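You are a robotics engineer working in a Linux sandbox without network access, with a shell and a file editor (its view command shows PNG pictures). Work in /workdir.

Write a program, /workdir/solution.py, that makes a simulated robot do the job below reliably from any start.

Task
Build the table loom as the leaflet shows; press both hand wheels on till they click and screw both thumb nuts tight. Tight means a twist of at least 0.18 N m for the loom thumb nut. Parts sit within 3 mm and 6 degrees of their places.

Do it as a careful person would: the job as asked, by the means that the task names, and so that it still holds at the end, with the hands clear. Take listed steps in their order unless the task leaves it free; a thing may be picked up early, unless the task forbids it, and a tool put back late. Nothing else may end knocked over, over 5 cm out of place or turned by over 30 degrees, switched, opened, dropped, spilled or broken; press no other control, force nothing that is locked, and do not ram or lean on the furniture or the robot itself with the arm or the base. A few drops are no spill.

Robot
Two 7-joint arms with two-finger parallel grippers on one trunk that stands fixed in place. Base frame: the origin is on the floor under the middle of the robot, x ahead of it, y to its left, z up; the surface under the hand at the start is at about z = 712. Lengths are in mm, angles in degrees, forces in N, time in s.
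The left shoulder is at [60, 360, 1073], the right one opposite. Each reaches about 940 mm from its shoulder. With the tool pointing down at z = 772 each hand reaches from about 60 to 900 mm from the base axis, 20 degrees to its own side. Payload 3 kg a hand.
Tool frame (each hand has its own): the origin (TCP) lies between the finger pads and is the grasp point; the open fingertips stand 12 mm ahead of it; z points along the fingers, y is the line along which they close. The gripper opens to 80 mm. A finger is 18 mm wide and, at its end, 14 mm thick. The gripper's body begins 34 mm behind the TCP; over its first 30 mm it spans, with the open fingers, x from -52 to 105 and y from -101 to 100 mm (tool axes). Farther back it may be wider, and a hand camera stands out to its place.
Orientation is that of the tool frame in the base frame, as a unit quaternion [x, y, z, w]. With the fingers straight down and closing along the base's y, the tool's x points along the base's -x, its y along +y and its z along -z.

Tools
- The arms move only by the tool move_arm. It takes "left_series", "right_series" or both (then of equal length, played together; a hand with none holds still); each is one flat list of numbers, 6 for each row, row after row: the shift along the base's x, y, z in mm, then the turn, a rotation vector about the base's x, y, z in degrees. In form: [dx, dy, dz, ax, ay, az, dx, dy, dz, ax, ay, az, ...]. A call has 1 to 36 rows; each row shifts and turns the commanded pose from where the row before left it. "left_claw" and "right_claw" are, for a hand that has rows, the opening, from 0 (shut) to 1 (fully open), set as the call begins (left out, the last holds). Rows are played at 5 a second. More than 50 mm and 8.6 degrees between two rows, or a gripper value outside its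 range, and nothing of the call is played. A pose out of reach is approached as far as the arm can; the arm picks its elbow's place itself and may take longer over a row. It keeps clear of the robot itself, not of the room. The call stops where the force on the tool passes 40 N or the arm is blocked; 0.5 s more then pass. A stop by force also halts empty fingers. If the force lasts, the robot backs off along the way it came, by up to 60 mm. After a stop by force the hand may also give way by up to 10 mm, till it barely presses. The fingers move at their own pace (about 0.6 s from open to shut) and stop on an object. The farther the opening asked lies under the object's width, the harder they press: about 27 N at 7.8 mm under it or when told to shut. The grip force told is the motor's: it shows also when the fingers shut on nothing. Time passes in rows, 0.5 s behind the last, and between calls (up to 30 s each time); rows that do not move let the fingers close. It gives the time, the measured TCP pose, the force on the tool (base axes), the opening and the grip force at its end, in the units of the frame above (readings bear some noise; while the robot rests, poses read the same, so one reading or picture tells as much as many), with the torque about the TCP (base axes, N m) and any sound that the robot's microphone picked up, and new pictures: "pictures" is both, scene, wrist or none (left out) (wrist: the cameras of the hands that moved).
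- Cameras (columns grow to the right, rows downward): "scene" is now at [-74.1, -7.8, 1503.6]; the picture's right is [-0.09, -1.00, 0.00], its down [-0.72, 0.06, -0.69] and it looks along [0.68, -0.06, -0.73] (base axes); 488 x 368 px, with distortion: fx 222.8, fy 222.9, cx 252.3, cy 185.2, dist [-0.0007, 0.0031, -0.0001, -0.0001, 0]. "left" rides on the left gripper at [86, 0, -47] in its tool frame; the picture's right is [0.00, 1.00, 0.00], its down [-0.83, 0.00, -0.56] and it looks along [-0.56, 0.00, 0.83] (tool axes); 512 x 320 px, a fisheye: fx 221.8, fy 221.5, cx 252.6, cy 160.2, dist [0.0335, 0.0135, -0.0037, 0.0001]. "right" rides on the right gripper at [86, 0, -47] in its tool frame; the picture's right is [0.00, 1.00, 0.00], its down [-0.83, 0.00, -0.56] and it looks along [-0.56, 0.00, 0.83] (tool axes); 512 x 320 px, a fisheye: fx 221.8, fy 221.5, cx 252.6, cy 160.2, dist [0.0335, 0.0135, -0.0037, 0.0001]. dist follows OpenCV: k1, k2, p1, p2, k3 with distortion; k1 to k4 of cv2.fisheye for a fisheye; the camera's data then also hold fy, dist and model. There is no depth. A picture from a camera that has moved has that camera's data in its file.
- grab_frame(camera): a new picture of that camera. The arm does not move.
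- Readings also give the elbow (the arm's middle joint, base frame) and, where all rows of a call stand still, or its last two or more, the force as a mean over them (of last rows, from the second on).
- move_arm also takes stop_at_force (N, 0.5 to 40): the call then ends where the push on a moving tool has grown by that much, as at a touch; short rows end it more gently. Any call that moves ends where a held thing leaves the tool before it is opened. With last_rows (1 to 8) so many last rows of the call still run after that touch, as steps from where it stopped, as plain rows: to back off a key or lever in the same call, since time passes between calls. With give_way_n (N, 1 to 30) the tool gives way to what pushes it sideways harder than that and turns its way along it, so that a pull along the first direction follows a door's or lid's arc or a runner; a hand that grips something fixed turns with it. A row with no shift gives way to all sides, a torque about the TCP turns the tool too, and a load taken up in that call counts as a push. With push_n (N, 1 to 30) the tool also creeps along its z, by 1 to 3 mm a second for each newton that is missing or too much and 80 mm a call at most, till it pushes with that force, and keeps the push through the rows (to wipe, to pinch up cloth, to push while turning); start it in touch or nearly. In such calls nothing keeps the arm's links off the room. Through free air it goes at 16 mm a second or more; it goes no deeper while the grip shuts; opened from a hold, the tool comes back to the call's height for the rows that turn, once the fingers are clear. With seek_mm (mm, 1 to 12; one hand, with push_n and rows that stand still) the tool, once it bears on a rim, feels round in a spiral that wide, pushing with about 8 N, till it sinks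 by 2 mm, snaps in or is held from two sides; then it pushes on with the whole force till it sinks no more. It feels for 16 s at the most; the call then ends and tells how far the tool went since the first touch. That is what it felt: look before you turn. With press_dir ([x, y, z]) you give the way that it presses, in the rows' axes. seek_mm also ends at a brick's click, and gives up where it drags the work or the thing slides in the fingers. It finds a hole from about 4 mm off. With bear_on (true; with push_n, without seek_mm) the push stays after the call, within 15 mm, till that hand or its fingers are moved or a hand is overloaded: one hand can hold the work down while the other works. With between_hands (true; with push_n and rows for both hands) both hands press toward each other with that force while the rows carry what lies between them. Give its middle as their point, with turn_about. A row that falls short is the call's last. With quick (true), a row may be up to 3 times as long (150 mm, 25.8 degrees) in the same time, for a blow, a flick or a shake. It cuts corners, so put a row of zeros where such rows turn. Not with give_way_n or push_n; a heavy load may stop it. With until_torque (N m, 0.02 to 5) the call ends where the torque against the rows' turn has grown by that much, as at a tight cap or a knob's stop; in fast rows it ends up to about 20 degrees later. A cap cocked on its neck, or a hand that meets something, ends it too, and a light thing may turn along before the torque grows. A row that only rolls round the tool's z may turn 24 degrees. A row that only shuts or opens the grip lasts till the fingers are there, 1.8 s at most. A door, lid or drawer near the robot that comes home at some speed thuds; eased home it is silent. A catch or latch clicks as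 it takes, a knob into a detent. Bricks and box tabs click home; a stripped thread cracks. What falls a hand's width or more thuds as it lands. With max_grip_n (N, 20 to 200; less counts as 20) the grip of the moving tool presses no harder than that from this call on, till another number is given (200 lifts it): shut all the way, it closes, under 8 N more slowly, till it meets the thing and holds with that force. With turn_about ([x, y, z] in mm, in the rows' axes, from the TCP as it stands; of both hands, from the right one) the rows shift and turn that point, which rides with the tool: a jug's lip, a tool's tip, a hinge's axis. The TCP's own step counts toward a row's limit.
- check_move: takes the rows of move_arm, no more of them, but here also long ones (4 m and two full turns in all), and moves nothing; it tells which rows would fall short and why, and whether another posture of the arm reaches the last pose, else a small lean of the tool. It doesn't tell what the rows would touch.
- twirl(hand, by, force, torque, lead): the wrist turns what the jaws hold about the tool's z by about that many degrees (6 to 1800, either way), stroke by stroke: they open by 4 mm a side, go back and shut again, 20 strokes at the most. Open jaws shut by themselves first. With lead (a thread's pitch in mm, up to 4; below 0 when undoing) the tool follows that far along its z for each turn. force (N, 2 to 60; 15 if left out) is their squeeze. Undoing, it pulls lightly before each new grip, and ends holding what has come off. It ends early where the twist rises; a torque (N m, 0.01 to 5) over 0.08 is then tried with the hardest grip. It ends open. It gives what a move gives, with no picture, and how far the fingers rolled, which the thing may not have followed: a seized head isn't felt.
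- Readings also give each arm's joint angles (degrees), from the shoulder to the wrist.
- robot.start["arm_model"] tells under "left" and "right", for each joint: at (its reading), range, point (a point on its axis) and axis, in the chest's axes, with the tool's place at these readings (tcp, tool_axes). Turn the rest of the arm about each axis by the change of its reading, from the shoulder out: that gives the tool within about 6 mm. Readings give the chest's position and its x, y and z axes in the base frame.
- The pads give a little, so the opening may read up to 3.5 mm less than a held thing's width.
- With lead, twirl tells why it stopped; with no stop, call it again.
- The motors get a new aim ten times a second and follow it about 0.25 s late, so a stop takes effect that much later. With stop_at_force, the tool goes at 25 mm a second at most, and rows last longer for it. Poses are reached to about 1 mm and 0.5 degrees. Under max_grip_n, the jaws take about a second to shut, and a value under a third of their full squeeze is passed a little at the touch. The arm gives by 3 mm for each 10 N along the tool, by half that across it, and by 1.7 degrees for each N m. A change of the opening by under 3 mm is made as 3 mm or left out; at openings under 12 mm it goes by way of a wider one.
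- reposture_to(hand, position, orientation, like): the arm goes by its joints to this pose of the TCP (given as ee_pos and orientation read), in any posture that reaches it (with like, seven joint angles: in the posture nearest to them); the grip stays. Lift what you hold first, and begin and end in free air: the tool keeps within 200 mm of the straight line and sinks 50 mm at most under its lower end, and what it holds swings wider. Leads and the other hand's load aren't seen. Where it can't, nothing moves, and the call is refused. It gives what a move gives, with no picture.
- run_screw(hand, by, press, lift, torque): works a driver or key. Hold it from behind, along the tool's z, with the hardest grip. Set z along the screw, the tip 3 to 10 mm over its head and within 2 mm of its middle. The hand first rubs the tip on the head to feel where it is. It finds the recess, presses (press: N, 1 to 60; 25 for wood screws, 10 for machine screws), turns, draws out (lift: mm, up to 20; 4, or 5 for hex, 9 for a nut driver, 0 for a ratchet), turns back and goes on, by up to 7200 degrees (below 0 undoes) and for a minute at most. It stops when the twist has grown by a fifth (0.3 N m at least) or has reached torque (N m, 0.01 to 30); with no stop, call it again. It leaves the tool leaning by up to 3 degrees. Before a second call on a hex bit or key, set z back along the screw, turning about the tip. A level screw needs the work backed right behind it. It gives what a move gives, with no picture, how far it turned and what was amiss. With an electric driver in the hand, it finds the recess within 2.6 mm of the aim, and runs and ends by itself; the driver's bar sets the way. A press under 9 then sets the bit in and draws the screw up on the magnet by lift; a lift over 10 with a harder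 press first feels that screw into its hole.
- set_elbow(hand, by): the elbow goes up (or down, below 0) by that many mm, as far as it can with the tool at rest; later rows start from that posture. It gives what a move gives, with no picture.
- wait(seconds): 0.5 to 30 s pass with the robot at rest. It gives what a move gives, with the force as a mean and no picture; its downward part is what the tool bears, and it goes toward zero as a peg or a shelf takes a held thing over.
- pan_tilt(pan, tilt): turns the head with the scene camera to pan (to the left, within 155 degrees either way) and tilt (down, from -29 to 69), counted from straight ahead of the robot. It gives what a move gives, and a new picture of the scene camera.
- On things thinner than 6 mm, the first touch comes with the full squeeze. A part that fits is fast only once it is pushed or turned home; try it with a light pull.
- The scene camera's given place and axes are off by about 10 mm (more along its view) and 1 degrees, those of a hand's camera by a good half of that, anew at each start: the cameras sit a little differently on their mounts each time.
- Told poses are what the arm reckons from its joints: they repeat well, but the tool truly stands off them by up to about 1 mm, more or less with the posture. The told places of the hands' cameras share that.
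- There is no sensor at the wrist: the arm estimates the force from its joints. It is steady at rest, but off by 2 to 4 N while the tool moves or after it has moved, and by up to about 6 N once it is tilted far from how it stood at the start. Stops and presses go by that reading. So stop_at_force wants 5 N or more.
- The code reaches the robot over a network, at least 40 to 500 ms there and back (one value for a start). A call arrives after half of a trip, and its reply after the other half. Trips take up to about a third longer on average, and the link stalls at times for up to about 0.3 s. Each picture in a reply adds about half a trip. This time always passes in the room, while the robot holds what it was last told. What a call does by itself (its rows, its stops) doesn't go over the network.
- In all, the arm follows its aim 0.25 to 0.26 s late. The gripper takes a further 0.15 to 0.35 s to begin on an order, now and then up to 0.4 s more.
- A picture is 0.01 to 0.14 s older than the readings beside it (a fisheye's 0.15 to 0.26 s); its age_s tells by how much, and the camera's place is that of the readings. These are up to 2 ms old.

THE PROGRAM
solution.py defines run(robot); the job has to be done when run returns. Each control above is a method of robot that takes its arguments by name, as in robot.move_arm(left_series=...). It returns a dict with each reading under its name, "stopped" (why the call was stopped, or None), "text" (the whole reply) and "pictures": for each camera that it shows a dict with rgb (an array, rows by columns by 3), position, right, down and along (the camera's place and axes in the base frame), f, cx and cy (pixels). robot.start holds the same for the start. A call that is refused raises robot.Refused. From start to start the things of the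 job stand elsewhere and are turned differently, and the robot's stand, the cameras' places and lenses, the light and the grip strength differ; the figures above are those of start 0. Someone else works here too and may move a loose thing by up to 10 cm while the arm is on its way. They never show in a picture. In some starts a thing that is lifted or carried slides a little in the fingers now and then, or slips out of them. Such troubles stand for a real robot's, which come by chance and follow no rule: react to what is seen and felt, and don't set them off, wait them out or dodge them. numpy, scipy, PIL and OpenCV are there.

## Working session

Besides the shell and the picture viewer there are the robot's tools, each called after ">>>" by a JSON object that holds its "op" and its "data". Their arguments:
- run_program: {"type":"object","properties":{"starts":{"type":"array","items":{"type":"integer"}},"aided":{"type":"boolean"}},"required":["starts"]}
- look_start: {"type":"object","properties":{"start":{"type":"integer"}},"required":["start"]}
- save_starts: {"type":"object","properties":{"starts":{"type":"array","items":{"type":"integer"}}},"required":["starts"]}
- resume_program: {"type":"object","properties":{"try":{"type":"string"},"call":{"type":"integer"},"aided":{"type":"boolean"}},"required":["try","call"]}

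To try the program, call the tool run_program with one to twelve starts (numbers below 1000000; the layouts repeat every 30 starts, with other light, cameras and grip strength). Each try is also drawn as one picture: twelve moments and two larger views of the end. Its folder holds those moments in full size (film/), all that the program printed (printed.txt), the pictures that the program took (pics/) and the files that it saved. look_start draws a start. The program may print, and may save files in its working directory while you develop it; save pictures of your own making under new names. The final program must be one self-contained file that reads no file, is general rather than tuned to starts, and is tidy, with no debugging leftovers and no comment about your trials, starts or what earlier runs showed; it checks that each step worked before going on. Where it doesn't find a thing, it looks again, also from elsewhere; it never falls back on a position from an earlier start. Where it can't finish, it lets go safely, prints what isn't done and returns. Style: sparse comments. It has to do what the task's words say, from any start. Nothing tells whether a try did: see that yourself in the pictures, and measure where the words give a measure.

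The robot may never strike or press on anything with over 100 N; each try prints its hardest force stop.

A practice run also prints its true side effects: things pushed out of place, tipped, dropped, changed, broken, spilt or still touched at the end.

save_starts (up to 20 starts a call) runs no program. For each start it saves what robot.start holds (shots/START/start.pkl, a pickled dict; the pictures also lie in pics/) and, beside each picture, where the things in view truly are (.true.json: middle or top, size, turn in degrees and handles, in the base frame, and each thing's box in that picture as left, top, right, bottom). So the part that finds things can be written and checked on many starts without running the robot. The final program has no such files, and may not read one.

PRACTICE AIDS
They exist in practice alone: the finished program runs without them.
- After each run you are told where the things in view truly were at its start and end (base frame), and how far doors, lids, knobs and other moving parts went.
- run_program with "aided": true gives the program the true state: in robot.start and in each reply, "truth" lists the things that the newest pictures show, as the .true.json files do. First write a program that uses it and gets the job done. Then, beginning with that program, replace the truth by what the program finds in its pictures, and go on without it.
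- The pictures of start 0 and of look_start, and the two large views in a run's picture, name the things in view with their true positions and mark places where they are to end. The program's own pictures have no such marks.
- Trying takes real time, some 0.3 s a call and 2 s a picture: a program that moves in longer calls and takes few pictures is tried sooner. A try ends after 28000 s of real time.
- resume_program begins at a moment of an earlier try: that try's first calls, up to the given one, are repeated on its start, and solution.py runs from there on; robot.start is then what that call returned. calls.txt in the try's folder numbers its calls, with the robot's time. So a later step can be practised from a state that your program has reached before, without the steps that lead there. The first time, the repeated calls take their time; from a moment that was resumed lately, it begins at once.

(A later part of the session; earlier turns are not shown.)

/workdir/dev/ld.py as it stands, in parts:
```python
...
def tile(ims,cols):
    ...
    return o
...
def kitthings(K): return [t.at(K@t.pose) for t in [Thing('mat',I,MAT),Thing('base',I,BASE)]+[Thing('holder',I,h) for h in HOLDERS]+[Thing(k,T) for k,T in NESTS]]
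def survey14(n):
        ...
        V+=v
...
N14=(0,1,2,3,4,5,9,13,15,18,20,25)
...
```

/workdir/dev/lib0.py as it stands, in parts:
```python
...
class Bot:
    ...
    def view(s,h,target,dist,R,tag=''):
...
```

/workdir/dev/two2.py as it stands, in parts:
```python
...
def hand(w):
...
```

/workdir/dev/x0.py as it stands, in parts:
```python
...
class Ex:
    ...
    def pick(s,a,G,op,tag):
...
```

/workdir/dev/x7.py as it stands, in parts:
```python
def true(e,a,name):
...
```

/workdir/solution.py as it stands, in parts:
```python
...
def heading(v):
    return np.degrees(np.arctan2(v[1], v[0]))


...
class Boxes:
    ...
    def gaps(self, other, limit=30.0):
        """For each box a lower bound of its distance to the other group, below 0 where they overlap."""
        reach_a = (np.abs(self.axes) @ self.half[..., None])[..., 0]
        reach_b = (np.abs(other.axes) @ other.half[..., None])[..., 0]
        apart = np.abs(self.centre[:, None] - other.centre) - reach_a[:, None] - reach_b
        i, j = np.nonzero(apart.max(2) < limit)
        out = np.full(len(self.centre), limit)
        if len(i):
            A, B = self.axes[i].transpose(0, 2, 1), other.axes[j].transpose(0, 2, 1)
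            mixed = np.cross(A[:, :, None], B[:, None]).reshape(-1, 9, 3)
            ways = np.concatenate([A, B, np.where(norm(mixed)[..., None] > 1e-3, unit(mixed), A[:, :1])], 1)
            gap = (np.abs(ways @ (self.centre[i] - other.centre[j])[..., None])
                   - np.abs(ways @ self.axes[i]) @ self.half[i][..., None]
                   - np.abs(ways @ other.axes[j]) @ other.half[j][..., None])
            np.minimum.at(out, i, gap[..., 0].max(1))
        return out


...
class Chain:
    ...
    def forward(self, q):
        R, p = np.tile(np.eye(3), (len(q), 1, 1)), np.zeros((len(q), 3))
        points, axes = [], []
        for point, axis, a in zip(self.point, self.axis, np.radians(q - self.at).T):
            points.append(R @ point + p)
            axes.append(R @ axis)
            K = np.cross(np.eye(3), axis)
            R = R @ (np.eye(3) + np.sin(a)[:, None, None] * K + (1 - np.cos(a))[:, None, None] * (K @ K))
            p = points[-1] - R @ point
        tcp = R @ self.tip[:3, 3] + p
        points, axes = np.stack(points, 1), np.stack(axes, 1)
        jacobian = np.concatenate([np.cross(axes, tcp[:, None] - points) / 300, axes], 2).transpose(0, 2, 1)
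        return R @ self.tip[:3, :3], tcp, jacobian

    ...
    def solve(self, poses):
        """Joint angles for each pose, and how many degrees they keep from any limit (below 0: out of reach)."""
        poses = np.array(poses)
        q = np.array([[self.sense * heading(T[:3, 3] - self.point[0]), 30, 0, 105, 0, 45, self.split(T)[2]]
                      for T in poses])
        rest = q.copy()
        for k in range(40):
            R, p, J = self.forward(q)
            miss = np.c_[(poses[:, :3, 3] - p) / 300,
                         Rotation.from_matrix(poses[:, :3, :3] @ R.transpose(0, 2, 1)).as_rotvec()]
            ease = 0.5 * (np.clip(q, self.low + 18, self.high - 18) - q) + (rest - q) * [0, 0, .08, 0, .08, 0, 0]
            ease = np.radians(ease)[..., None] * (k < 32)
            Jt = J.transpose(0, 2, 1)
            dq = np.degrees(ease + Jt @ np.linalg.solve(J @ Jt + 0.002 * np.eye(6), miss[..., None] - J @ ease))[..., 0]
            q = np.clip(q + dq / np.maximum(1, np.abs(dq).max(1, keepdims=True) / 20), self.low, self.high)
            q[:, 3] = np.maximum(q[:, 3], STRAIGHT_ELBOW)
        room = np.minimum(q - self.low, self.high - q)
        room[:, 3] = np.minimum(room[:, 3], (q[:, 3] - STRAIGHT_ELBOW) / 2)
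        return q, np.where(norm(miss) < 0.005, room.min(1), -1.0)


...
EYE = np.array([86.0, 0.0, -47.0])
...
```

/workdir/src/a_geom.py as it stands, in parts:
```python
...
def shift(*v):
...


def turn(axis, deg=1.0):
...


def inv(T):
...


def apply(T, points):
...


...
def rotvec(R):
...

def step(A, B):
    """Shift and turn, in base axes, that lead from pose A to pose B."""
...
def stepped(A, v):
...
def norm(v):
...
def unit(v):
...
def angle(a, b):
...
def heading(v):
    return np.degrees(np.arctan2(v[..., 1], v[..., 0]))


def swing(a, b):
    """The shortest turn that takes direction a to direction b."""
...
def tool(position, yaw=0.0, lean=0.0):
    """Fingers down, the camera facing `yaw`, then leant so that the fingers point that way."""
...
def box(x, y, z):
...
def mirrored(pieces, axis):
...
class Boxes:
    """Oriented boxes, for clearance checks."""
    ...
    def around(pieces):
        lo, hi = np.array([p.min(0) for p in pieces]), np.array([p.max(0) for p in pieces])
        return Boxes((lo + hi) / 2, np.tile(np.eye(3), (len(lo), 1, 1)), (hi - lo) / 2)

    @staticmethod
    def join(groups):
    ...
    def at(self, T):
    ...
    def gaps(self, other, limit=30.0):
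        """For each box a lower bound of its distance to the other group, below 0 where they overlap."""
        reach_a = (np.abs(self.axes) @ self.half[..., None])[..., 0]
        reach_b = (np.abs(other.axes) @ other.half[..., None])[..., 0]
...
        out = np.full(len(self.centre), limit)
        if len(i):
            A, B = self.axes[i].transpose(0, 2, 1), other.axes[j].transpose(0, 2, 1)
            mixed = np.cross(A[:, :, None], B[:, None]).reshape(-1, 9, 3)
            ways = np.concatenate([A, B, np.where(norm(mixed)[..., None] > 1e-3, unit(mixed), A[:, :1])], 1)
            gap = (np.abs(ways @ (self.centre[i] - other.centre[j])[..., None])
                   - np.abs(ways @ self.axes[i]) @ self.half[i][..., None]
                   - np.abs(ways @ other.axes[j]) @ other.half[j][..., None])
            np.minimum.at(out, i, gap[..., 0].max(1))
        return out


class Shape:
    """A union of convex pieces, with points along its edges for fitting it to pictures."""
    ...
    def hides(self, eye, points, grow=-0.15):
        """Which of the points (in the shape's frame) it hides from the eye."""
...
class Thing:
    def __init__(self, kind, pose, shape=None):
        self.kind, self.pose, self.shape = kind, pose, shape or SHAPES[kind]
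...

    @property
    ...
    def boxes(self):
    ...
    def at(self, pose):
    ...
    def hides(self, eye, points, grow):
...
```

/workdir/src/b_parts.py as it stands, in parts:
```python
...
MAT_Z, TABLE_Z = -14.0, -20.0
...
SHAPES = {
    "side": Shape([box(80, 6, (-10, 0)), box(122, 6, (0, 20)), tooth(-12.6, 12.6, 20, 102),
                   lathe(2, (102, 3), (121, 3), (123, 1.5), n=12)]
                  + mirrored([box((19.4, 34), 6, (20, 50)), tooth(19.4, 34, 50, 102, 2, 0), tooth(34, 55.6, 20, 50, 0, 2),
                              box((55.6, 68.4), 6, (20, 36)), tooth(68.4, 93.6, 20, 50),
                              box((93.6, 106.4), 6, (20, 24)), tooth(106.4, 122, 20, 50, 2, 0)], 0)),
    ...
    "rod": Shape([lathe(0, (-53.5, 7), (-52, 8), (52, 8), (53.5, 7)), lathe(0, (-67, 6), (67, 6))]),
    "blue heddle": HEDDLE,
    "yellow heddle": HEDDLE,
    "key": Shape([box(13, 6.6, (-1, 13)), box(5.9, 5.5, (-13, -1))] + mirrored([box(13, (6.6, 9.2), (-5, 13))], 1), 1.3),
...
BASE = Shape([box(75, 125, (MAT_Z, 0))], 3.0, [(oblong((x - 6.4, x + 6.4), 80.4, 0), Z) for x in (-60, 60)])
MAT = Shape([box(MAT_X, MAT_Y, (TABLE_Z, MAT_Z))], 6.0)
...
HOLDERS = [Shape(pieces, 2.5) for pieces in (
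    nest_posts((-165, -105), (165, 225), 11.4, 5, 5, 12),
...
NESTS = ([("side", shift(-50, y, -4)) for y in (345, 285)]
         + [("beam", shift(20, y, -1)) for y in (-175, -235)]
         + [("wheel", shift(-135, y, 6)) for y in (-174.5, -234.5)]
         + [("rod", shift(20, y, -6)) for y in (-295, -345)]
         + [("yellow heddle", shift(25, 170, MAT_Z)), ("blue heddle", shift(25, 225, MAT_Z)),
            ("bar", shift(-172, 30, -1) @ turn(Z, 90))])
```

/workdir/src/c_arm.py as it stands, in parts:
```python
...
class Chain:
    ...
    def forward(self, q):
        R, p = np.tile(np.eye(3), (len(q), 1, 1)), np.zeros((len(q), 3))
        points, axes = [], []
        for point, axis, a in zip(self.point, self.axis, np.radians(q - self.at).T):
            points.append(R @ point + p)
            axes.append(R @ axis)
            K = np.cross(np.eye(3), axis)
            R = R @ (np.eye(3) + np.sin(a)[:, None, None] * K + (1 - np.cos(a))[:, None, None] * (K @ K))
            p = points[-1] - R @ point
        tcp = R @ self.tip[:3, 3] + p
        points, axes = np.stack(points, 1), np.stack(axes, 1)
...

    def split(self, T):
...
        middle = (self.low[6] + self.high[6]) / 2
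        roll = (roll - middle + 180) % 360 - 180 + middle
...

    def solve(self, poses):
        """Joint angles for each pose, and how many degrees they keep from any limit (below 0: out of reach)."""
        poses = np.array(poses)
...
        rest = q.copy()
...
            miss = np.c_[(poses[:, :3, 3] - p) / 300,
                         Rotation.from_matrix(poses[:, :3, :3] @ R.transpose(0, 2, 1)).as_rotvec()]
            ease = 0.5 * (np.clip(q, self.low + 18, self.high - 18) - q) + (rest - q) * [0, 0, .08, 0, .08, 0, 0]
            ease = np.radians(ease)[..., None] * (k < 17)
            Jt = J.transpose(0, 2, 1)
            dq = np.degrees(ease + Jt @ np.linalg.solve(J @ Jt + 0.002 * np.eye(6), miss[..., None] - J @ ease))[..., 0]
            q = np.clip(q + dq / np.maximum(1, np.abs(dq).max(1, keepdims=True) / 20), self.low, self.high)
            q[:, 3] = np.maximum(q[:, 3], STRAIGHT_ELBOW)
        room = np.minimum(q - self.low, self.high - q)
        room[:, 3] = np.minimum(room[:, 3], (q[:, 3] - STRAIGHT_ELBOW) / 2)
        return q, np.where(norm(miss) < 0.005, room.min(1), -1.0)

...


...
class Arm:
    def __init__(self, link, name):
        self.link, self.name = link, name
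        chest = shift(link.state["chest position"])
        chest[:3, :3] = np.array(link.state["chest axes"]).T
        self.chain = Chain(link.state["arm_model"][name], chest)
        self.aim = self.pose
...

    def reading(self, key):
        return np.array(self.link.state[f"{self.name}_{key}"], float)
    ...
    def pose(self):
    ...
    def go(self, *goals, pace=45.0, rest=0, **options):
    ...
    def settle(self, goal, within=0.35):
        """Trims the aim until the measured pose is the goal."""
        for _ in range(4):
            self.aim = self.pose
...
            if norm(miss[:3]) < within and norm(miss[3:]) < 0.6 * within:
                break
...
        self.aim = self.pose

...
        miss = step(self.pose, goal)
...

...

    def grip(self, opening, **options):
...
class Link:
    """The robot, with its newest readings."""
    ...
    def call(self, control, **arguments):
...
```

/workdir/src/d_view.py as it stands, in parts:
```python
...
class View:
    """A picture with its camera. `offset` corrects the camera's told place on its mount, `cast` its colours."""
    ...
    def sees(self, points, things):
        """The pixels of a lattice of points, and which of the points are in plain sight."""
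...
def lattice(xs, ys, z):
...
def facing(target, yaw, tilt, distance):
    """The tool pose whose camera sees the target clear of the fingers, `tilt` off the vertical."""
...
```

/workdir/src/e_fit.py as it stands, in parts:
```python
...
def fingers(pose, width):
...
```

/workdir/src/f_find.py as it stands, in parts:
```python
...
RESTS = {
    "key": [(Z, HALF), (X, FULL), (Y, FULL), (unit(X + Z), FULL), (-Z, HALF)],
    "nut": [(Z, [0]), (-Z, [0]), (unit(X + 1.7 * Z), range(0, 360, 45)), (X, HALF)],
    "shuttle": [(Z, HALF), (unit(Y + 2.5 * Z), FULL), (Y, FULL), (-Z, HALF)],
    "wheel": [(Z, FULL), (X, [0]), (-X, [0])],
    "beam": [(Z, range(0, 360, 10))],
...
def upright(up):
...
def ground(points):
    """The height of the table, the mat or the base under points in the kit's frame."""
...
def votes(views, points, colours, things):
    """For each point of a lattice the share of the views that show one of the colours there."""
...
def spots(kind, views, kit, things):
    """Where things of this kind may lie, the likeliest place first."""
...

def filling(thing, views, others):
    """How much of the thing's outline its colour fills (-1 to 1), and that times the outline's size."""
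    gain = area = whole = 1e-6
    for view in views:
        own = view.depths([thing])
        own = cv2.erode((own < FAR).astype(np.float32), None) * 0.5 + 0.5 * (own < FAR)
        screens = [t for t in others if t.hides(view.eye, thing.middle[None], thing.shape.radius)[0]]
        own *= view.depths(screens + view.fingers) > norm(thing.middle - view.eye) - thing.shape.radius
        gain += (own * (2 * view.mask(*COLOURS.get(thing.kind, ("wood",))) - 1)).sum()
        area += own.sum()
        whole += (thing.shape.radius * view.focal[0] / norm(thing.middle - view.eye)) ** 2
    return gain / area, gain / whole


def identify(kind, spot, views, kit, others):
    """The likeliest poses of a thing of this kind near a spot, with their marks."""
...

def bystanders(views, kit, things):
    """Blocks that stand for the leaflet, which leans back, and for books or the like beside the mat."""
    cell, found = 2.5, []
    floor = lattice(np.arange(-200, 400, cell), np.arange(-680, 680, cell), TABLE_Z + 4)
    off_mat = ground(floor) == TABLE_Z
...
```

```bash
cd /workdir; cat > src/g_plan.py <<'E'

# ---------------------------------------------------------------- planning

class Seat:
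    """A part's place in the kit's frame; `entry` leads from there to where the part is still free."""

    def __init__(self, kind, pose, entry, turns=(np.eye(4), turn(Z, 180))):
        self.kind, self.pose, self.entry, self.turns = kind, pose, entry, turns
        self.part, self.done = None, False

    def __str__(self):
        x, y = self.pose[:2, 3]
        words = ["near" * (-70 < x < 0), "far" * (x > 0), "left" * (y > 20), "right" * (y < -20), self.kind]
        return " ".join(filter(None, words))


def leaflet():
    across = turn(Z, 90)
    return ([Seat("side", shift(x, 0, 0) @ across, 17 * Z) for x in (60, -60)]
            + [Seat("beam", shift(0, y, 30), 36 * Z, [np.eye(4)]) for y in (100, -100)]
            + [Seat("key", shift(x, y, 51) @ across, 19 * Z) for y in (100, -100) for x in (60, -60)]
            + [Seat("wheel", shift(-83, y, 30), -17 * X, [turn(X, a) for a in range(-30, 31, 15)]) for y in (100, -100)]
            + [Seat("rod", shift(0, y, 42), 22 * Z) for y in (62, -62)]
            + [Seat("blue heddle", shift(0, 16, 20), 88 * Z), Seat("yellow heddle", shift(0, -16, 20), 88 * Z),
               Seat("bar", shift(0, 0, 107), 27 * Z)]
            + [Seat("nut", shift(x, 0, 124.5), 11 * Z, [turn(Z, a) for a in range(0, 360, 30)]) for x in (60, -60)]
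            + [Seat("shuttle", shift(0, 0, 116.5), 11 * Z)])


def grasps(*families):
    """Tool poses in a part's frame, the widths gripped and their costs."""
    rows = [(frame @ tool((0, 0, 0), yaw, lean) @ shift(0, 0, -back), width, cost + 0.12 * (back - backs[0]))
            for frame, width, leans, backs, cost in families for yaw in (0, 180) for lean in leans for back in backs]
    return [np.array(column) for column in zip(*rows)]


SLIGHT, ROUND = range(-30, 31, 10), range(-180, 180, 15)
GRASPS = {
    "side": grasps((shift(0, 0, 92), 12, range(-20, 21, 10), (0, 3), 0)),
    "beam": grasps(*[(shift(x, 0, 0), 25, SLIGHT, (3, 6), abs(x) / 20) for x in (0, -25, 25)]),
    "rod": grasps(*[(shift(x, 0, 0) @ turn(X, roll), 15.5, SLIGHT, (6, 7.5, 9), abs(roll) / 15 + abs(x) / 20)
                    for roll in (0, -5, 5, -9, 9) for x in (0, -25, 25)]),
    "blue heddle": grasps((shift(0, 0, 76), 9.4, range(-20, 21, 10), (0,), 0)),
    "key": grasps((shift(0, 0, 5), 18.4, ROUND, (2, 5, 8), 0), (shift(0, 0, 6) @ turn(Z, 90), 26, ROUND, (2, 5, 8, 11), 0.3)),
    "wheel": grasps((np.eye(4), 39, ROUND, (2, 5, 8), 0)),
    "bar": grasps(*[(shift(x, 0, 0), 52, ROUND, (3, 6, 9), abs(x) / 15) for x in (0, -25, 25)]),
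    "nut": grasps(*[(shift(0, 0, 2) @ turn(Z, yaw), 24, ROUND, (5, 7.5, 10), 0) for yaw in range(0, 180, 20)]),
    "shuttle": grasps(*[(shift(x, 0, 0), 22, ROUND, (6, 9, 12), abs(x) / 12) for x in (0, -12, 12)]),
}
GRASPS["yellow heddle"] = GRASPS["blue heddle"]
# How far the closing fingers may turn a thing on the ground.
SKEWS = {"key": (0, -12, 12, -24, 24), "shuttle": (0, -20, 20, -40, 40, -55, 55), "beam": (0, -20, 20), "rod": (0, -20, 20)}

HAND = Boxes.around(mirrored([box(9, (0, 14), (-6, 12)), box(10, (1, 20), (-15, -6)), box(10.5, (1, 26), (-35, -15))], 1)
                    + [box(22, 103, (-48, -33)), box(28, 103, (-60, -48)), box(34, 104, (-110, -60)),
                       box((-54, -28), 17, (-80, -43)), box((70, 107), 17, (-80, -41)), box((30, 102), 17, (-125, -65)),
                       box(52, 52, (-260, -110)), box(95, 95, (-400, -230))])
JAWS = np.array([Y] * 3 + [-Y] * 3 + [0 * Y] * 8) / 2


def clearance(boxes, poses, obstacles, openings=None):
    """For each pose how far the boxes keep from the obstacles."""
    poses, gaps = np.array(poses), [np.zeros(0)]
    centres = boxes.centre + np.zeros((len(poses), 1, 1))
    if openings is not None:
        centres = centres + JAWS * np.reshape(openings, (-1, 1, 1))
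    for k in range(0, len(poses), 60):
        R, p = poses[k:k + 60, :3, :3], poses[k:k + 60, None, :3, 3]
        group = Boxes((centres[k:k + 60] @ R.transpose(0, 2, 1) + p).reshape(-1, 3),
                      (R[:, None] @ boxes.axes).reshape(-1, 3, 3), np.tile(boxes.half, (len(R), 1)))
        gaps.append(group.gaps(obstacles, 16.0).reshape(len(R), -1).min(1))
    return np.concatenate(gaps)


def leaning(poses):
    return np.degrees(np.arccos(np.clip(-poses[..., 2, 2], -1, 1)))


class Move:
    """One pick and place: `reach` and `hold` are tool poses in the thing's frame before and after the fingers shut."""

    def __init__(self, cost, arm, reach, hold, width, opening, goal, seat):
        self.cost, self.arm, self.reach, self.hold = cost, arm, reach, hold
        self.width, self.opening, self.goal, self.seat = width, opening, goal, seat


class Scene:
    """What is known to stand where, and what the arms can do among it."""

    def __init__(self, kit, arms):
        self.kit, self.arms, self.seats = kit, arms, leaflet()
        self.mat, self.base = Thing("mat", kit, MAT), Thing("base", kit, BASE)
        self.holders = [Thing("holder", kit, shape) for shape in HOLDERS]
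        self.parts = [Thing(kind, kit @ pose) for kind, pose in NESTS]
        self.room = [Thing("table", kit, TABLE)]

    def move_kit(self, move):
        self.kit = move @ self.kit
        for thing in [self.mat, self.base] + self.standing():
            thing.pose = move @ thing.pose

    def standing(self, but=None):
        held = [arm.load for arm in self.arms]
        return self.holders + [t for t in self.parts if t is not but and t not in held]

    def screens(self, but=None):
        return [self.base] + self.standing(but) + self.room[1:]

    def obstacles(self, but=None, until=None):
        """Boxes around everything, with the loom built up to a seat if one is given."""
        coming = self.seats[:self.seats.index(until)] if until else []
        ghosts = [Thing(s.kind, self.kit @ s.pose) for s in coming if not s.part and s.kind != until.kind]
        return Boxes.join([t.boxes for t in [self.mat, self.room[0]] + self.screens(but) + ghosts])

    def strain(self, poses, openings, obstacles, least=0.5):
        """For each arm and tool pose how awkward it is; infinite where it can't be had."""
        openings = np.broadcast_to(openings, len(poses))
        cost = np.full((len(self.arms), len(poses)), np.inf)
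        i = np.nonzero((leaning(poses) < 56) & (openings < 80.1))[0]
        gap = np.full(len(i), np.inf)
        for lift in (0, 35):
            gap = np.minimum(gap, clearance(HAND, shift(0, 0, lift) @ poses[i], obstacles, openings[i]))
            i, gap = i[gap > least], gap[gap > least]
        for k, arm in enumerate(self.arms if len(i) else []):
            margin = arm.chain.solve(poses[i])[1]
            ease = (leaning(poses[i]) / 40) ** 2 + 3 / (gap + 0.5) + 5 / (np.abs(margin) + 1)
            cost[k, i] = np.where(margin > 1.5, ease, np.inf)
        return cost

    def pickups(self, thing):
        """For each arm and grasp the least cost of taking the thing, with the reach and the opening for that."""
        holds, widths, costs = GRASPS[thing.kind]
        obstacles, ways = self.obstacles(thing), []
        tilt = angle(thing.pose[:3, 2], Z)
        for level in (0, 1) if 8 < tilt < 28 else (0,):
            for skew in SKEWS.get(thing.kind, (0,)):
                twist = turn(Z, skew) @ turn(rotvec(swing(thing.pose[:3, 2], Z)), level)
                poses = shift(thing.middle) @ twist @ shift(-thing.middle) @ thing.pose @ holds
                span = (widths + 18 * np.sin(np.radians(abs(skew)))) / np.cos(np.radians(skew)) + 4 * level
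                for play in (16, 8):
                    extra = abs(skew) / 18 + level + (16 - play) / 12
                    ways.append((self.strain(poses, span + play, obstacles) + costs + extra,
                                 inv(thing.pose) @ poses, span + play))
        cost, reach, opening = (np.array(column) for column in zip(*ways))
        best, each = cost.argmin(0), np.arange(len(holds))
        return cost.min(0), reach[best, each], opening[best, each]

    def best_move(self, thing, pickups, goals):
        """The cheapest move to one of the goals: (pose in the kit's frame, seat or None, added cost)."""
        (cost, reach, opening), (holds, widths, _) = pickups, GRASPS[thing.kind]
        usable, moves = np.nonzero(np.isfinite(cost).any(0))[0], []
        for goal, seat, extra in goals if len(usable) else ():
            total = cost[:, usable] + extra + self.strain(self.kit @ goal @ holds[usable], widths[usable] + RELEASE,
                                                          self.obstacles(thing, seat))
            k, j = np.unravel_index(total.argmin(), total.shape)
            if np.isfinite(total[k, j]):
                g = usable[j]
                moves.append(Move(total[k, j], self.arms[k], reach[k, g], holds[g], widths[g], opening[k, g], goal, seat))
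        return min(moves, key=lambda m: m.cost, default=None)

    def free_places(self, thing):
        """Roomy places on the mat that the loom won't crowd, the handiest first."""
        places = lattice(np.arange(-170, 61, 15), np.arange(-340, 341, 15), MAT_Z).reshape(-1, 3)
        places = places[(places[:, 0] < -140) | (np.abs(places[:, 1]) > 190)]
        posts = Boxes.around([box(1, 1, (0, 40)) + p for p in places]).at(self.kit)
        room = posts.gaps(Boxes.join([t.boxes for t in self.screens(thing)]), 42.0)
        merit, chosen = room - np.abs(apply(self.kit, places)[:, 1] + 100) / 30, []
        for i in np.argsort(-merit):
            if all(norm(places[i] - p) > 70 for p in chosen):
                chosen.append(places[i])
        return chosen[:4]

    def stopovers(self, thing, place, rests):
        """Goals that set the thing down at a free place."""
        poses = [turn(Z, yaw) @ upright(up) for up in rests for yaw in range(0, 360, 30)]
        poses = np.array([shift(place - Z * apply(T, thing.shape.corners)[:, 2].min()) @ T for T in poses])
        gaps = clearance(thing.shape.boxes, self.kit @ poses, Boxes.join([t.boxes for t in self.screens(thing)]))
        return [(T, None, abs(T[1, 0])) for T in poses[gaps > 8]]

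    def plan(self, thing, seats):
        """The move that takes the thing to one of the seats, or else to a place where it lies better."""
        pickups = self.pickups(thing)
        direct = self.best_move(thing, pickups, [(s.pose @ T, s, 0) for s in seats for T in s.turns])
        if direct and (direct.cost < 8 or thing.handled):
            return direct
        lying = thing.pose[2, :3]
        others = [up for up, _ in RESTS.get(thing.kind, ()) if np.abs(up).max() == 1 and lying[2] + 0.3 < up[2] < 1]
        for rests in filter(None, ([Z], others)):
            for place in self.free_places(thing):
                move = self.best_move(thing, pickups, self.stopovers(thing, place, rests))
                if move:
                    return direct if direct and direct.cost < move.cost + 1.5 else move
        return direct

    def viewpoints(self, thing, taken, distances):
        """Arms and tool poses for a look at the thing from a new side, the best first."""
        choices = list(itertools.product(range(-180, 180, 30), (8, 30, 50), distances))
        poses = np.array([facing(thing.middle, *c) for c in choices])
        cost = self.strain(poses, 80.0, self.obstacles(), 12)
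        probes = thing.middle + np.vstack([np.eye(3), -np.eye(3)[:2]]) * min(thing.shape.radius * 0.6, 12)
        screens = [t for t in self.screens(thing) if norm(t.middle - thing.middle) < t.shape.radius + 150]
        for j in np.nonzero(np.isfinite(cost).any(0))[0]:
            eye = apply(poses[j], EYE)
            hidden = np.any([t.hides(eye, probes, 0) for t in screens] + [np.zeros(5, bool)], 0).mean()
            new = min([angle(eye - thing.middle, view.eye - thing.middle) for view in taken] + [55])
            cost[:, j] += 5 * hidden - new / 16 + choices[j][2] / 70
            cost[:, j] += [norm(step(arm.aim, poses[j]) * (1, 1, 1, 3, 3, 3)) / 700 for arm in self.arms]
        order = np.dstack(np.unravel_index(np.argsort(cost, None), cost.shape))[0]
        return [(self.arms[k], poses[j]) for k, j in order if np.isfinite(cost[k, j])]

    def press_postures(self, wheel):
        """Ways for one hand to hold the far side by its post while the other's fingertips touch the wheel."""
        obstacles = self.obstacles(self.seats[0].part)
        holds = np.array([self.kit @ tool((60, 0, 93), yaw, lean) for yaw in (90, -90) for lean in range(-30, 31, 10)])
        face, presses = apply(inv(self.kit), wheel.middle) - 9 * X, []
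        for roll, lean, yaw in itertools.product(range(-45, 46, 15), (15, 30, 45), range(-180, 180, 15)):
            T = turn(X, roll) @ turn(Y, -lean) @ tool((0, 0, 0), yaw)
            tips = apply(T, box(9, 14, (12,)))
            weight = np.exp(2 * (tips[:, 0] - tips[:, 0].max()))
            presses.append(self.kit @ shift(face - (tips[:, 0].max(), *(weight @ tips / weight.sum())[1:])) @ T)
        presses = np.array(presses)
        hold_cost = self.strain(holds, 30.0, obstacles)
        press_cost = self.strain(shift(-6 * self.kit[:3, 0]) @ presses, 0.0, obstacles, 4.5) - (leaning(presses) / 48) ** 2
        ways = []
        for h, p in ((0, 1), (1, 0)):
            i, j = np.nonzero(np.isfinite(hold_cost[h]))[0], np.nonzero(np.isfinite(press_cost[p]))[0]
            if len(i) and len(j):
                a, b = self.arms[h].chain.balls(holds[i]), self.arms[p].chain.balls(presses[j])
                for m, own in zip(i, a):
                    apart = (norm(own[:, None, :3] - b[:, None, :, :3]) - own[:, None, 3] - b[:, None, :, 3]).min((1, 2))
                    cost = hold_cost[h, m] + press_cost[p, j] + np.maximum(70 - apart, 0) ** 2 / 800
                    ways += [(cost[n], self.arms[h], holds[m], self.arms[p], presses[j[n]]) for n in np.argsort(cost)[:2]]
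        return [way[1:] for way in sorted(ways, key=lambda w: w[0])]


RELEASE = 8.0
E
python3 - <<'E'
s=open('/workdir/src/b_parts.py').read()
s=s.replace('''HOLDERS = [''','''TABLE = Shape([box((-228, 600), 1000, (TABLE_Z - 40, TABLE_Z))], 500)
HOLDERS = [''')
open('/workdir/src/b_parts.py','w').write(s)
s=open('/workdir/src/a_geom.py').read()
s=s.replace("        self.seat = None\n","        self.sure, self.handled = True, False\n")
s=s.replace('''        apart = np.abs(self.centre[:, None] - other.centre) - reach_a[:, None] - reach_b
        i, j = np.nonzero(apart.max(2) < limit)
''','''        i, j = np.nonzero(np.abs(self.centre[:, 2, None] - other.centre[:, 2]) - reach_a[:, 2, None] < reach_b[:, 2] + limit)
        for k in (1, 0):
            close = np.abs(self.centre[i, k] - other.centre[j, k]) - reach_a[i, k] - reach_b[j, k] < limit
            i, j = i[close], j[close]
''')
open('/workdir/src/a_geom.py','w').write(s)
s=open('/workdir/src/c_arm.py').read()
a=s.index('        jacobian = np.concatenate'); b=s.index('        for k in range(40):')
s=s[:a]+'''        return R @ self.tip[:3, :3], tcp, points, axes

    def split(self, T):
        """Tool poses as their lean from the vertical, their yaw within the wrist's travel, and the wrist's roll."""
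        z = T[..., :3, 2]
        lean = unit(np.cross(-Z, z)) * np.arccos(np.clip(-z[..., 2:], -1, 1))
        bearing = heading(T[..., :3, 3] - self.point[0])
        roll = self.sense * (bearing - heading(Rotation.from_rotvec(-lean).apply(-T[..., :3, 0])))
        middle = (self.low[6] + self.high[6]) / 2
        roll = (roll - middle + 180) % 360 - 180 + middle
        return np.degrees(lean), bearing - self.sense * roll, roll

    def solve(self, poses):
        """Joint angles for each pose, and how many degrees they keep from any limit (below 0: out of reach)."""
        poses = np.array(poses)
        q = np.tile([0.0, 30, 0, 105, 0, 45, 0], (len(poses), 1))
        q[:, 0], q[:, 6] = self.sense * heading(poses[:, :3, 3] - self.point[0]), self.split(poses)[2]
        rest = q.copy()
'''+s[b:]
s=s.replace('''        for k in range(40):
            R, p, J = self.forward(q)
''','''        for k in range(24):
            R, p, points, axes = self.forward(q)
            J = np.concatenate([np.cross(axes, p[:, None] - points) / 300, axes], 2).transpose(0, 2, 1)
''').replace("(k < 32)","(k < 17)")
s=s.replace('''room.min(1), -1.0)
''','''room.min(1), -1.0)

    def balls(self, poses):
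        """For each pose, balls (middle and radius) that cover the forearm and the hand."""
        _, _, points, axes = self.forward(self.solve(poses)[0])
        wrist, along, across = points[:, 4], axes[:, 4], axes[:, 5]
        balls = [(wrist + d * along, 60) for d in range(0, 351, 70)]
        balls += [(wrist + d * along + s * across, 50) for d in (0, 80, 160) for s in (-60, 60)]
        balls += [((poses @ (x, y, z, 1))[:, :3], r) for x, y, z, r in
                  [(0, 0, -130, 55), (0, 0, -190, 55), (0, 0, -250, 55), (0, -70, -70, 40), (0, 0, -70, 40),
                   (0, 70, -70, 40), (85, 0, -65, 25), (0, 0, -10, 25)]]
        return np.stack([np.c_[middle, np.full(len(poses), r)] for middle, r in balls], 1)
''')
s=s.replace('''        self.aim = self.pose

    def reading''','''        self.aim = self.pose
        self.side = np.sign(self.chain.point[0, 1])
        self.home = tool(self.chain.point[0] + (360, 180 * self.side, -73))
        self.offset, self.cast = np.eye(4), np.zeros(3)
        self.load = self.hold = None

    def reading''')
s=s.replace('''        for _ in range(4):
            miss = step(self.pose, goal)
            if norm(miss[:3]) < within and norm(miss[3:]) < 0.6 * within:
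                break
            self.play([stepped(self.aim, 0.8 * miss)])
''','''        for _ in range(4):
            self.aim = self.pose
            miss = step(self.aim, goal)
            if norm(miss[:3]) < within and norm(miss[3:]) < 0.6 * within:
                break
            self.go(goal, pace=10)
        self.aim = self.pose

    def misses(self, goal):
        miss = step(self.pose, goal)
        return norm(miss[:3]) > 5 or norm(miss[3:]) > 3

    def snap(self):
        picture = self.link.call("grab_frame", camera=self.name)["pictures"][self.name]
        return View(picture, self.offset, self.cast, fingers(self.pose, self.width))
''')
open('/workdir/src/c_arm.py','w').write(s)
s=open('/workdir/src/a_geom.py').read()
s=s.replace("np.arctan2(v[1], v[0])","np.arctan2(v[..., 1], v[..., 0])")
open('/workdir/src/a_geom.py','w').write(s)
E
cat >> dev/ld.py <<'E'
class FakeRobot:
    def __init__(s,n): s.start=pickle.load(open(f'shots/{n}/start.pkl','rb'))
def mkarms(n=0):
    L=Link(FakeRobot(n)); return [Arm(L,'left'),Arm(L,'right')]
def desc(m,th,sc):
    if not m: return 'NONE'
    A=th.pose@m.reach; B=sc.kit@m.goal@m.hold; c=m.arm.chain
    return '%s c%.1f w%d o%d pick(l%d y%d m%d) put(l%d y%d m%d) hold%s %s'%(m.arm.name[0],m.cost,m.width,m.opening,leaning(A),c.split(A)[1],c.solve([A])[1][0],leaning(B),c.split(B)[1],c.solve([B])[1][0],m.hold[:3,3].round(),m.seat or ('stage',m.goal[:3,3].round().tolist(),round(angle(m.goal[:3,2],Z))))
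E
cat > dev/t13.py <<'E'
exec(open('/workdir/dev/ld.py').read())
for n in [int(a) for a in sys.argv[1:]]:
    V,K,tr=survey14(n); sc=Scene(K,mkarms(n)); sc.room+=bystanders(V,K,sc.standing())
    for kind,c in(('key',4),('nut',2),('shuttle',1)):
        for b,p in spots(kind,V,K,sc.standing())[:c]:
            vs=sorted([v for v in V if v.sees(p[None,None],sc.standing())[1].all()],key=lambda v:norm(v.eye-p))[:3]
            sc.parts.append(identify(kind,p,vs,K,sc.standing())[0][1])
    print('START',n)
    for s in sc.seats*2:
        if s.part: continue
        free=[x for x in sc.seats if x.kind==s.kind and not x.part]
        th=max([t for t in sc.parts if t.kind==s.kind and t not in [x.part for x in sc.seats]],key=lambda t:t.middle[1])
        for k in range(3):
            t=time.time(); m=sc.plan(th,[s]); print(th.kind,th.middle.round(),round(angle(th.pose[:3,2],Z)),desc(m,th,sc),'%.1fs'%(time.time()-t))
            if not m: th.pose=K@s.pose; break
            th.pose=K@m.goal; th.handled=True
            if m.seat: break
        s.part=th
        if s.kind=='wheel':
            t=time.time(); W=sc.press_postures(th); h,H,p,P=W[0]; a,b=h.chain.balls(H[None])[0],p.chain.balls(P[None])[0]
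            print('   press',h.name,np.r_[h.chain.split(H)[:2]].round(),np.r_[p.chain.split(P)[:2]].round(),h.chain.solve([H])[1],p.chain.solve([P])[1],(norm(a[:,None,:3]-b[:,:3])-a[:,None,3]-b[:,3]).min().round(),'%.1fs'%(time.time()-t))
E
sed -i 's/x, y = self.pose\[:2, 3\]$/x, y = self.pose[:2, 3].tolist()/' src/g_plan.py
export OMP_NUM_THREADS=1 OPENBLAS_NUM_THREADS=1; python3 dev/t13.py 4
```

```text
START 4
side [664. 135. 786.] 0 r c1.6 w12 o28 pick(l0 y180 m15) put(l0 y90 m26) hold[ 0. -0. 95.] far side 0.1s
side [664.  75. 786.] 0 r c0.7 w12 o28 pick(l0 y180 m23) put(l0 y90 m43) hold[ 0.  0. 92.] near side 0.1s
beam [ 727. -385.  732.] 0 r c1.8 w25 o41 pick(l0 y0 m33) put(l0 y0 m30) hold[-0.  0.  6.] left beam 0.2s
beam [ 727. -445.  732.] 0 r c1.1 w25 o41 pick(l0 y0 m32) put(l0 y0 m36) hold[-0.  0.  3.] right beam 0.3s
key [495.  47. 725.] 4 r c2.3 w18 o34 pick(l4 y83 m41) put(l0 y-89 m12) hold[-0.  0. 13.] far left key 0.4s
key [513. -62. 733.] 4 l c1.6 w18 o34 pick(l3 y-117 m39) put(l0 y-89 m20) hold[ 0. -0. 10.] near left key 0.5s
key [585. -77. 732.] 3 r c1.4 w18 o34 pick(l3 y10 m44) put(l0 y90 m28) hold[-0.  0. 10.] far right key 0.4s
key [ 829. -135.  725.] 4 NONE 0.2s
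wheel [ 580. -385.  739.] 0 NONE 0.0s
   press right [ 0.  0. -0. 90.] [-15. -15.   0. -28.] [26.56] [35.8] 73.0 0.3s
wheel [ 580. -445.  739.] 0 r c2.1 w39 o55 pick(l14 y0 m27) put(l21 y-1 m34) hold[-1.  0.  5.] right wheel 0.2s
   press right [ 0.  0. -0. 90.] [-14. -30.   0.  19.] [26.56] [13.08] 80.0 0.2s
rod [ 735. -505.  727.] 0 r c2.6 w15 o31 pick(l0 y0 m31) put(l0 y60 m36) hold[-0.  0.  9.] ('stage', [-170.0, 290.0, -6.0], 0) 0.6s
rod [544.  79. 727.] 0 l c2.5 w15 o31 pick(l0 y-119 m47) put(l0 y-119 m47) hold[ 0. -0.  9.] ('stage', [-170.0, 290.0, -6.0], 0) 0.5s
rod [544.  79. 727.] 0 l c2.5 w15 o31 pick(l0 y-119 m47) put(l0 y-119 m47) hold[ 0. -0.  9.] ('stage', [-170.0, 290.0, -6.0], 0) 0.5s
rod [ 735. -555.  727.] 0 r c3.5 w15 o31 pick(l4 y0 m29) put(l4 y-29 m42) hold[-0.  1.  9.] ('stage', [-155.0, -100.0, -6.0], 0) 0.5s
rod [ 560. -311.  727.] 0 r c2.2 w15 o31 pick(l0 y-29 m40) put(l0 y-29 m40) hold[-0.  0.  9.] ('stage', [-155.0, -100.0, -6.0], 0) 0.7s
rod [ 560. -311.  727.] 0 r c2.2 w15 o31 pick(l0 y-29 m40) put(l0 y-29 m40) hold[-0.  0.  9.] ('stage', [-155.0, -100.0, -6.0], 0) 0.8s
blue heddle [739.  15. 759.] 0 r c0.9 w9 o25 pick(l0 y180 m15) put(l0 y180 m35) hold[ 0.  0. 76.] blue heddle 0.1s
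yellow heddle [739. -40. 759.] 0 r c1.4 w9 o25 pick(l0 y180 m22) put(l0 y180 m36) hold[ 0.  0. 76.] yellow heddle 0.1s
bar [ 543. -181.  732.] 0 r c2.1 w52 o68 pick(l0 y90 m43) put(l0 y180 m35) hold[-0.  0.  3.] bar 0.2s
nut [ 512. -450.  726.] 4 r c1.6 w24 o40 pick(l3 y-17 m35) put(l0 y180 m26) hold[-0.  0. 12.] far nut 0.7s
nut [ 833. -572.  720.] 4 NONE 0.1s
shuttle [ 545. -549.  728.] 178 NONE 0.6s
```

```bash
cd /workdir; python3 - <<'E'
s=open('/workdir/src/a_geom.py').read()
s=s.replace('''        lo, hi = np.array([p.min(0) for p in pieces]), np.array([p.max(0) for p in pieces])
        return Boxes((lo + hi) / 2, np.tile(np.eye(3), (len(lo), 1, 1)), (hi - lo) / 2)
''','''        """One box for each piece, but four that make an octagon for a thick round one."""
        rows = []
        for p in pieces:
            centre, half = (p.max(0) + p.min(0)) / 2, (p.max(0) - p.min(0)) / 2
            if len(p) > 40 and half[1] > 10:
                axis = X if np.isclose(half[1], half[2]) else Z
                rows += [(centre, turn(axis, a)[:3, :3], half * (1, 0.42, 1)) for a in range(0, 180, 45)]
            else:
                rows.append((centre, np.eye(3), half))
        return Boxes(*map(np.array, zip(*rows)))
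''')
open('/workdir/src/a_geom.py','w').write(s)
s=open('/workdir/src/f_find.py').read()
a=s.index('def filling');b=s.index('def bystanders')
s=s[:a]+'''def track(views, thing, others, spread, tries=400, frame=None):
    """The thing as the views show it near its present pose, and a mark for the match (about 0 to 2)."""
    fit = Fit(views, [thing], others, shift(thing.middle) if frame is None else frame, spread, tries)
    return thing.at(fit.move @ thing.pose), fit.support + fit.score


def settled(thing, kit):
    """The thing laid flat on the ground, if it nearly lies so."""
    ups = [s * up for up, _ in RESTS[thing.kind] if np.abs(up).max() == 1 for s in (1, -1)]
    up = thing.pose[:3, :3] @ min(ups, key=lambda up: angle(up, thing.pose[2, :3]))
    pose = shift(thing.middle) @ swing(up, Z) @ shift(-thing.middle) @ thing.pose
    corners = apply(inv(kit) @ pose, thing.shape.corners)
    lifts = np.unique(ground(corners)) - corners[:, 2].min()
    lift = lifts[np.abs(lifts).argmin()]
    return thing.at(shift(lift * Z) @ pose) if angle(up, Z) < 12 and abs(lift) < 4 else None


def identify(kind, spot, views, kit, others):
    """Marks and likely poses for a thing of this kind near a spot, the best first."""
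    shape, floor = SHAPES[kind], apply(kit, Z * ground(apply(inv(kit), spot)))[2]
    guesses, found = [], []
    for up, yaws in RESTS[kind]:
        row = []
        for yaw in yaws:
            pose = turn(Z, yaw) @ upright(up) @ shift(-shape.point.mean(0))
            thing = Thing(kind, shift(*spot[:2], floor - apply(pose, shape.corners)[:, 2].min()) @ pose)
            fit = Fit(views, [thing], others, shift(thing.middle), (3, 3, 2, 3, 3, 6), 300, ())
            row.append((fit.score, thing.at(fit.move @ thing.pose)))
        guesses += sorted(row, key=lambda g: -g[0])[:3]
    for _, thing in sorted(guesses, key=lambda g: -g[0])[:9]:
        thing, mark = track(views, thing, others, (1.5, 1.5, 1.5, 6, 6, 5))
        found.append((mark - 0.15, thing))
        if thing := settled(thing, kit):
            found.append(track(views, thing, others, (1, 1, 0.6, 0.1, 0.1, 3))[::-1])
    if kind == "shuttle":
        found = [(mark + 0.4 * votes(views, apply(t.pose, 8 * Z)[None, None], ("purple",), []).item() - 0.3, t)
                 for mark, t in found]
    return sorted(found, key=lambda f: -f[0])


'''+s[b:]
open('/workdir/src/f_find.py','w').write(s)
s=open('/workdir/src/g_plan.py').read()
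a=s.index('        tilt = angle(thing.pose[:3, 2], Z)'); b=s.index('        cost, reach, opening = (np.array')
s=s[:a]+'''        plain = shift(-thing.middle) @ thing.pose @ holds
        across = unit(np.cross(plain[:, :3, 1], Z))
        for roll, skew in itertools.product(*SKEWS.get(thing.kind, ([0], [0]))):
            poses = plain.copy()
            poses[:, :3] = Rotation.from_rotvec(np.radians(roll) * across).as_matrix() @ plain[:, :3]
            poses = shift(thing.middle) @ turn(Z, skew) @ poses
            slant = np.radians(np.hypot(roll, skew))
            breadth = (widths + 18 * np.sin(slant)) / np.cos(slant)
            for play in (16, 7):
                extra = abs(skew) / 18 + abs(roll) / 10 + (16 - play) / 12
                if not ways or min(way[0].min() for way in ways) > extra - 0.5:
                    ways.append((self.strain(poses, breadth + play, obstacles) + costs + extra,
                                 inv(thing.pose) @ poses, breadth + play))
'''+s[b:]
a=s.index('# How far the closing');b=s.index('HAND =')
s=s[:a]+'''# By how much the closing fingers may roll and turn a thing on the ground.
SKEWS = {"key": ([0, -10, 10], [0, -12, 12, -24, 24]), "nut": ([0, -8, 8, -15, 15], [0]),
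         "shuttle": ([0, -10, 10, -20, 20], [0, -20, 20, -38, 38, -50, 50]),
         "beam": ([0, -12, 12], [0, -20, 20]), "rod": ([0], [0, -20, 20]), "bar": ([0, -10, 10], [0])}

'''+s[b:]
s=s.replace("        for rests in filter(None, ([Z], others)):","        for rests in filter(None, ([Z], others)):").replace("RELEASE = 8.0","RELEASE = 7.0")
open('/workdir/src/g_plan.py','w').write(s)
E
cat > dev/t14.py <<'E'
exec(open('/workdir/dev/ld.py').read())
# planner on true poses of all layouts
import json
V,K0,tr=survey14(0); B0=bystanders(V,K0,kitthings(K0)[2:])
for n in [int(a) for a in sys.argv[1:]] or range(30):
    tr=list({(t['name'],tuple(t['centre'])):t for f in glob.glob(f'shots/{n}/pics/*.true.json') for t in json.load(open(f))['things']}.values())
    K=shift(715,-110-{4:100,13:100,21:100,23:50}.get(n,0),732); sc=Scene(K,mkarms(n))
    if n in N14: V,K1,_=survey14(n); sc.room+=bystanders(V,K1,sc.standing())
    else: sc.room+=[b.at(K@inv(K0)@b.pose) for b in B0]
    L=[]
    for t in tr:
        k=[k for k in('key','nut','shuttle') if k in t['name']]
        if not k: continue
        P=shift(t['centre'])@turn(Z,t['yaw'])
        if t['tilt']>80: P=P@(turn(X,90) if t['foot_top_z'][1]-t['foot_top_z'][0]<20 else turn(X,90)@turn(Z,90))
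        elif t['tilt']>30 and k[0]=='key': P=P@turn(Y,t['tilt'])
        elif t['tilt']>5:
            c=apply(inv(K),t['centre']); d=[-X,X,-Y][int(np.argmin(np.abs([c[0]+205,c[0]-105,c[1]+380])))]; P=shift(t['centre'])@turn(np.cross(Z,d),t['tilt'])@turn(Z,t['yaw'])
        L.append(Thing(k[0],P))
    sc.parts+=L; t0=time.time()
    def do(th,S,tag):
        for k in range(3):
            m=sc.plan(th,S)
            if not m or not m.seat or m.cost>4.5: print(n,tag,th.kind,th.middle.round(),round(angle(th.pose[:3,2],Z)),desc(m,th,sc))
            if not m: return
            th.pose=K@m.goal; th.handled=True
            if m.seat or not S: return m.seat
    for th in L:
        s=[s for s in sc.seats if s.kind==th.kind][0]; c=apply(inv(K),th.middle)
        if c[0]>-150 and abs(c[1])<230:
            a,b=sc.pickups(th)[0].min(),sc.pickups(th,s)[0].min()
            if b>a+1.5: do(th,[],'early')
    for s in sc.seats*3:
      while not s.part:
        free=[x for x in sc.seats if x.kind==s.kind and not x.part]
        th=max([t for t in sc.parts if t.kind==s.kind and t not in [x.part for x in sc.seats]],key=lambda t:t.middle[1])
        r=do(th,free if s.kind=='key' else [s],'') or s
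        r.part=th; th.pose=K@r.pose
    print(n,'%.0fs'%(time.time()-t0))
E
sed -i 's/def pickups(self, thing):/def pickups(self, thing, until=None):/; s/obstacles, ways = self.obstacles(thing), \[\]/obstacles, ways = self.obstacles(thing, until), []/' src/g_plan.py
export OMP_NUM_THREADS=1 OPENBLAS_NUM_THREADS=1; (python3 dev/t14.py $(seq 0 14) > tmp/o1.txt 2>&1 &  python3 dev/t14.py $(seq 15 29) > tmp/o2.txt 2>&1; wait); cat tmp/o1.txt tmp/o2.txt
```

```text
0 early key [640.  97. 731.] 0 r c5.0 w26 o48 pick(l31 y202 m27) put(l29 y89 m46) hold[ 0.  4. 13.] ('stage', [-155.0, -100.0, -1.0], 0)
0  key [852.  13. 725.] 90 NONE
0  key [599. -38. 731.] 0 r c1.7 w26 o42 pick(l15 y-26 m42) put(l15 y89 m32) hold[0. 1. 8.] ('stage', [25.0, -205.0, -1.0], 0)
Traceback (most recent call last):
  File "/workdir/dev/t14.py", line 36, in <module>
    th=max([t for t in sc.parts if t.kind==s.kind and t not in [x.part for x in sc.seats]],key=lambda t:t.middle[1])
ValueError: max() iterable argument is empty
15  key [603. -45. 731.] 0 r c3.2 w26 o52 pick(l14 y5 m41) put(l15 y89 m34) hold[-0. -1.  8.] ('stage', [10.0, -205.0, -1.0], 0)
Traceback (most recent call last):
  File "/workdir/dev/t14.py", line 36, in <module>
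    th=max([t for t in sc.parts if t.kind==s.kind and t not in [x.part for x in sc.seats]],key=lambda t:t.middle[1])
ValueError: max() iterable argument is empty
```

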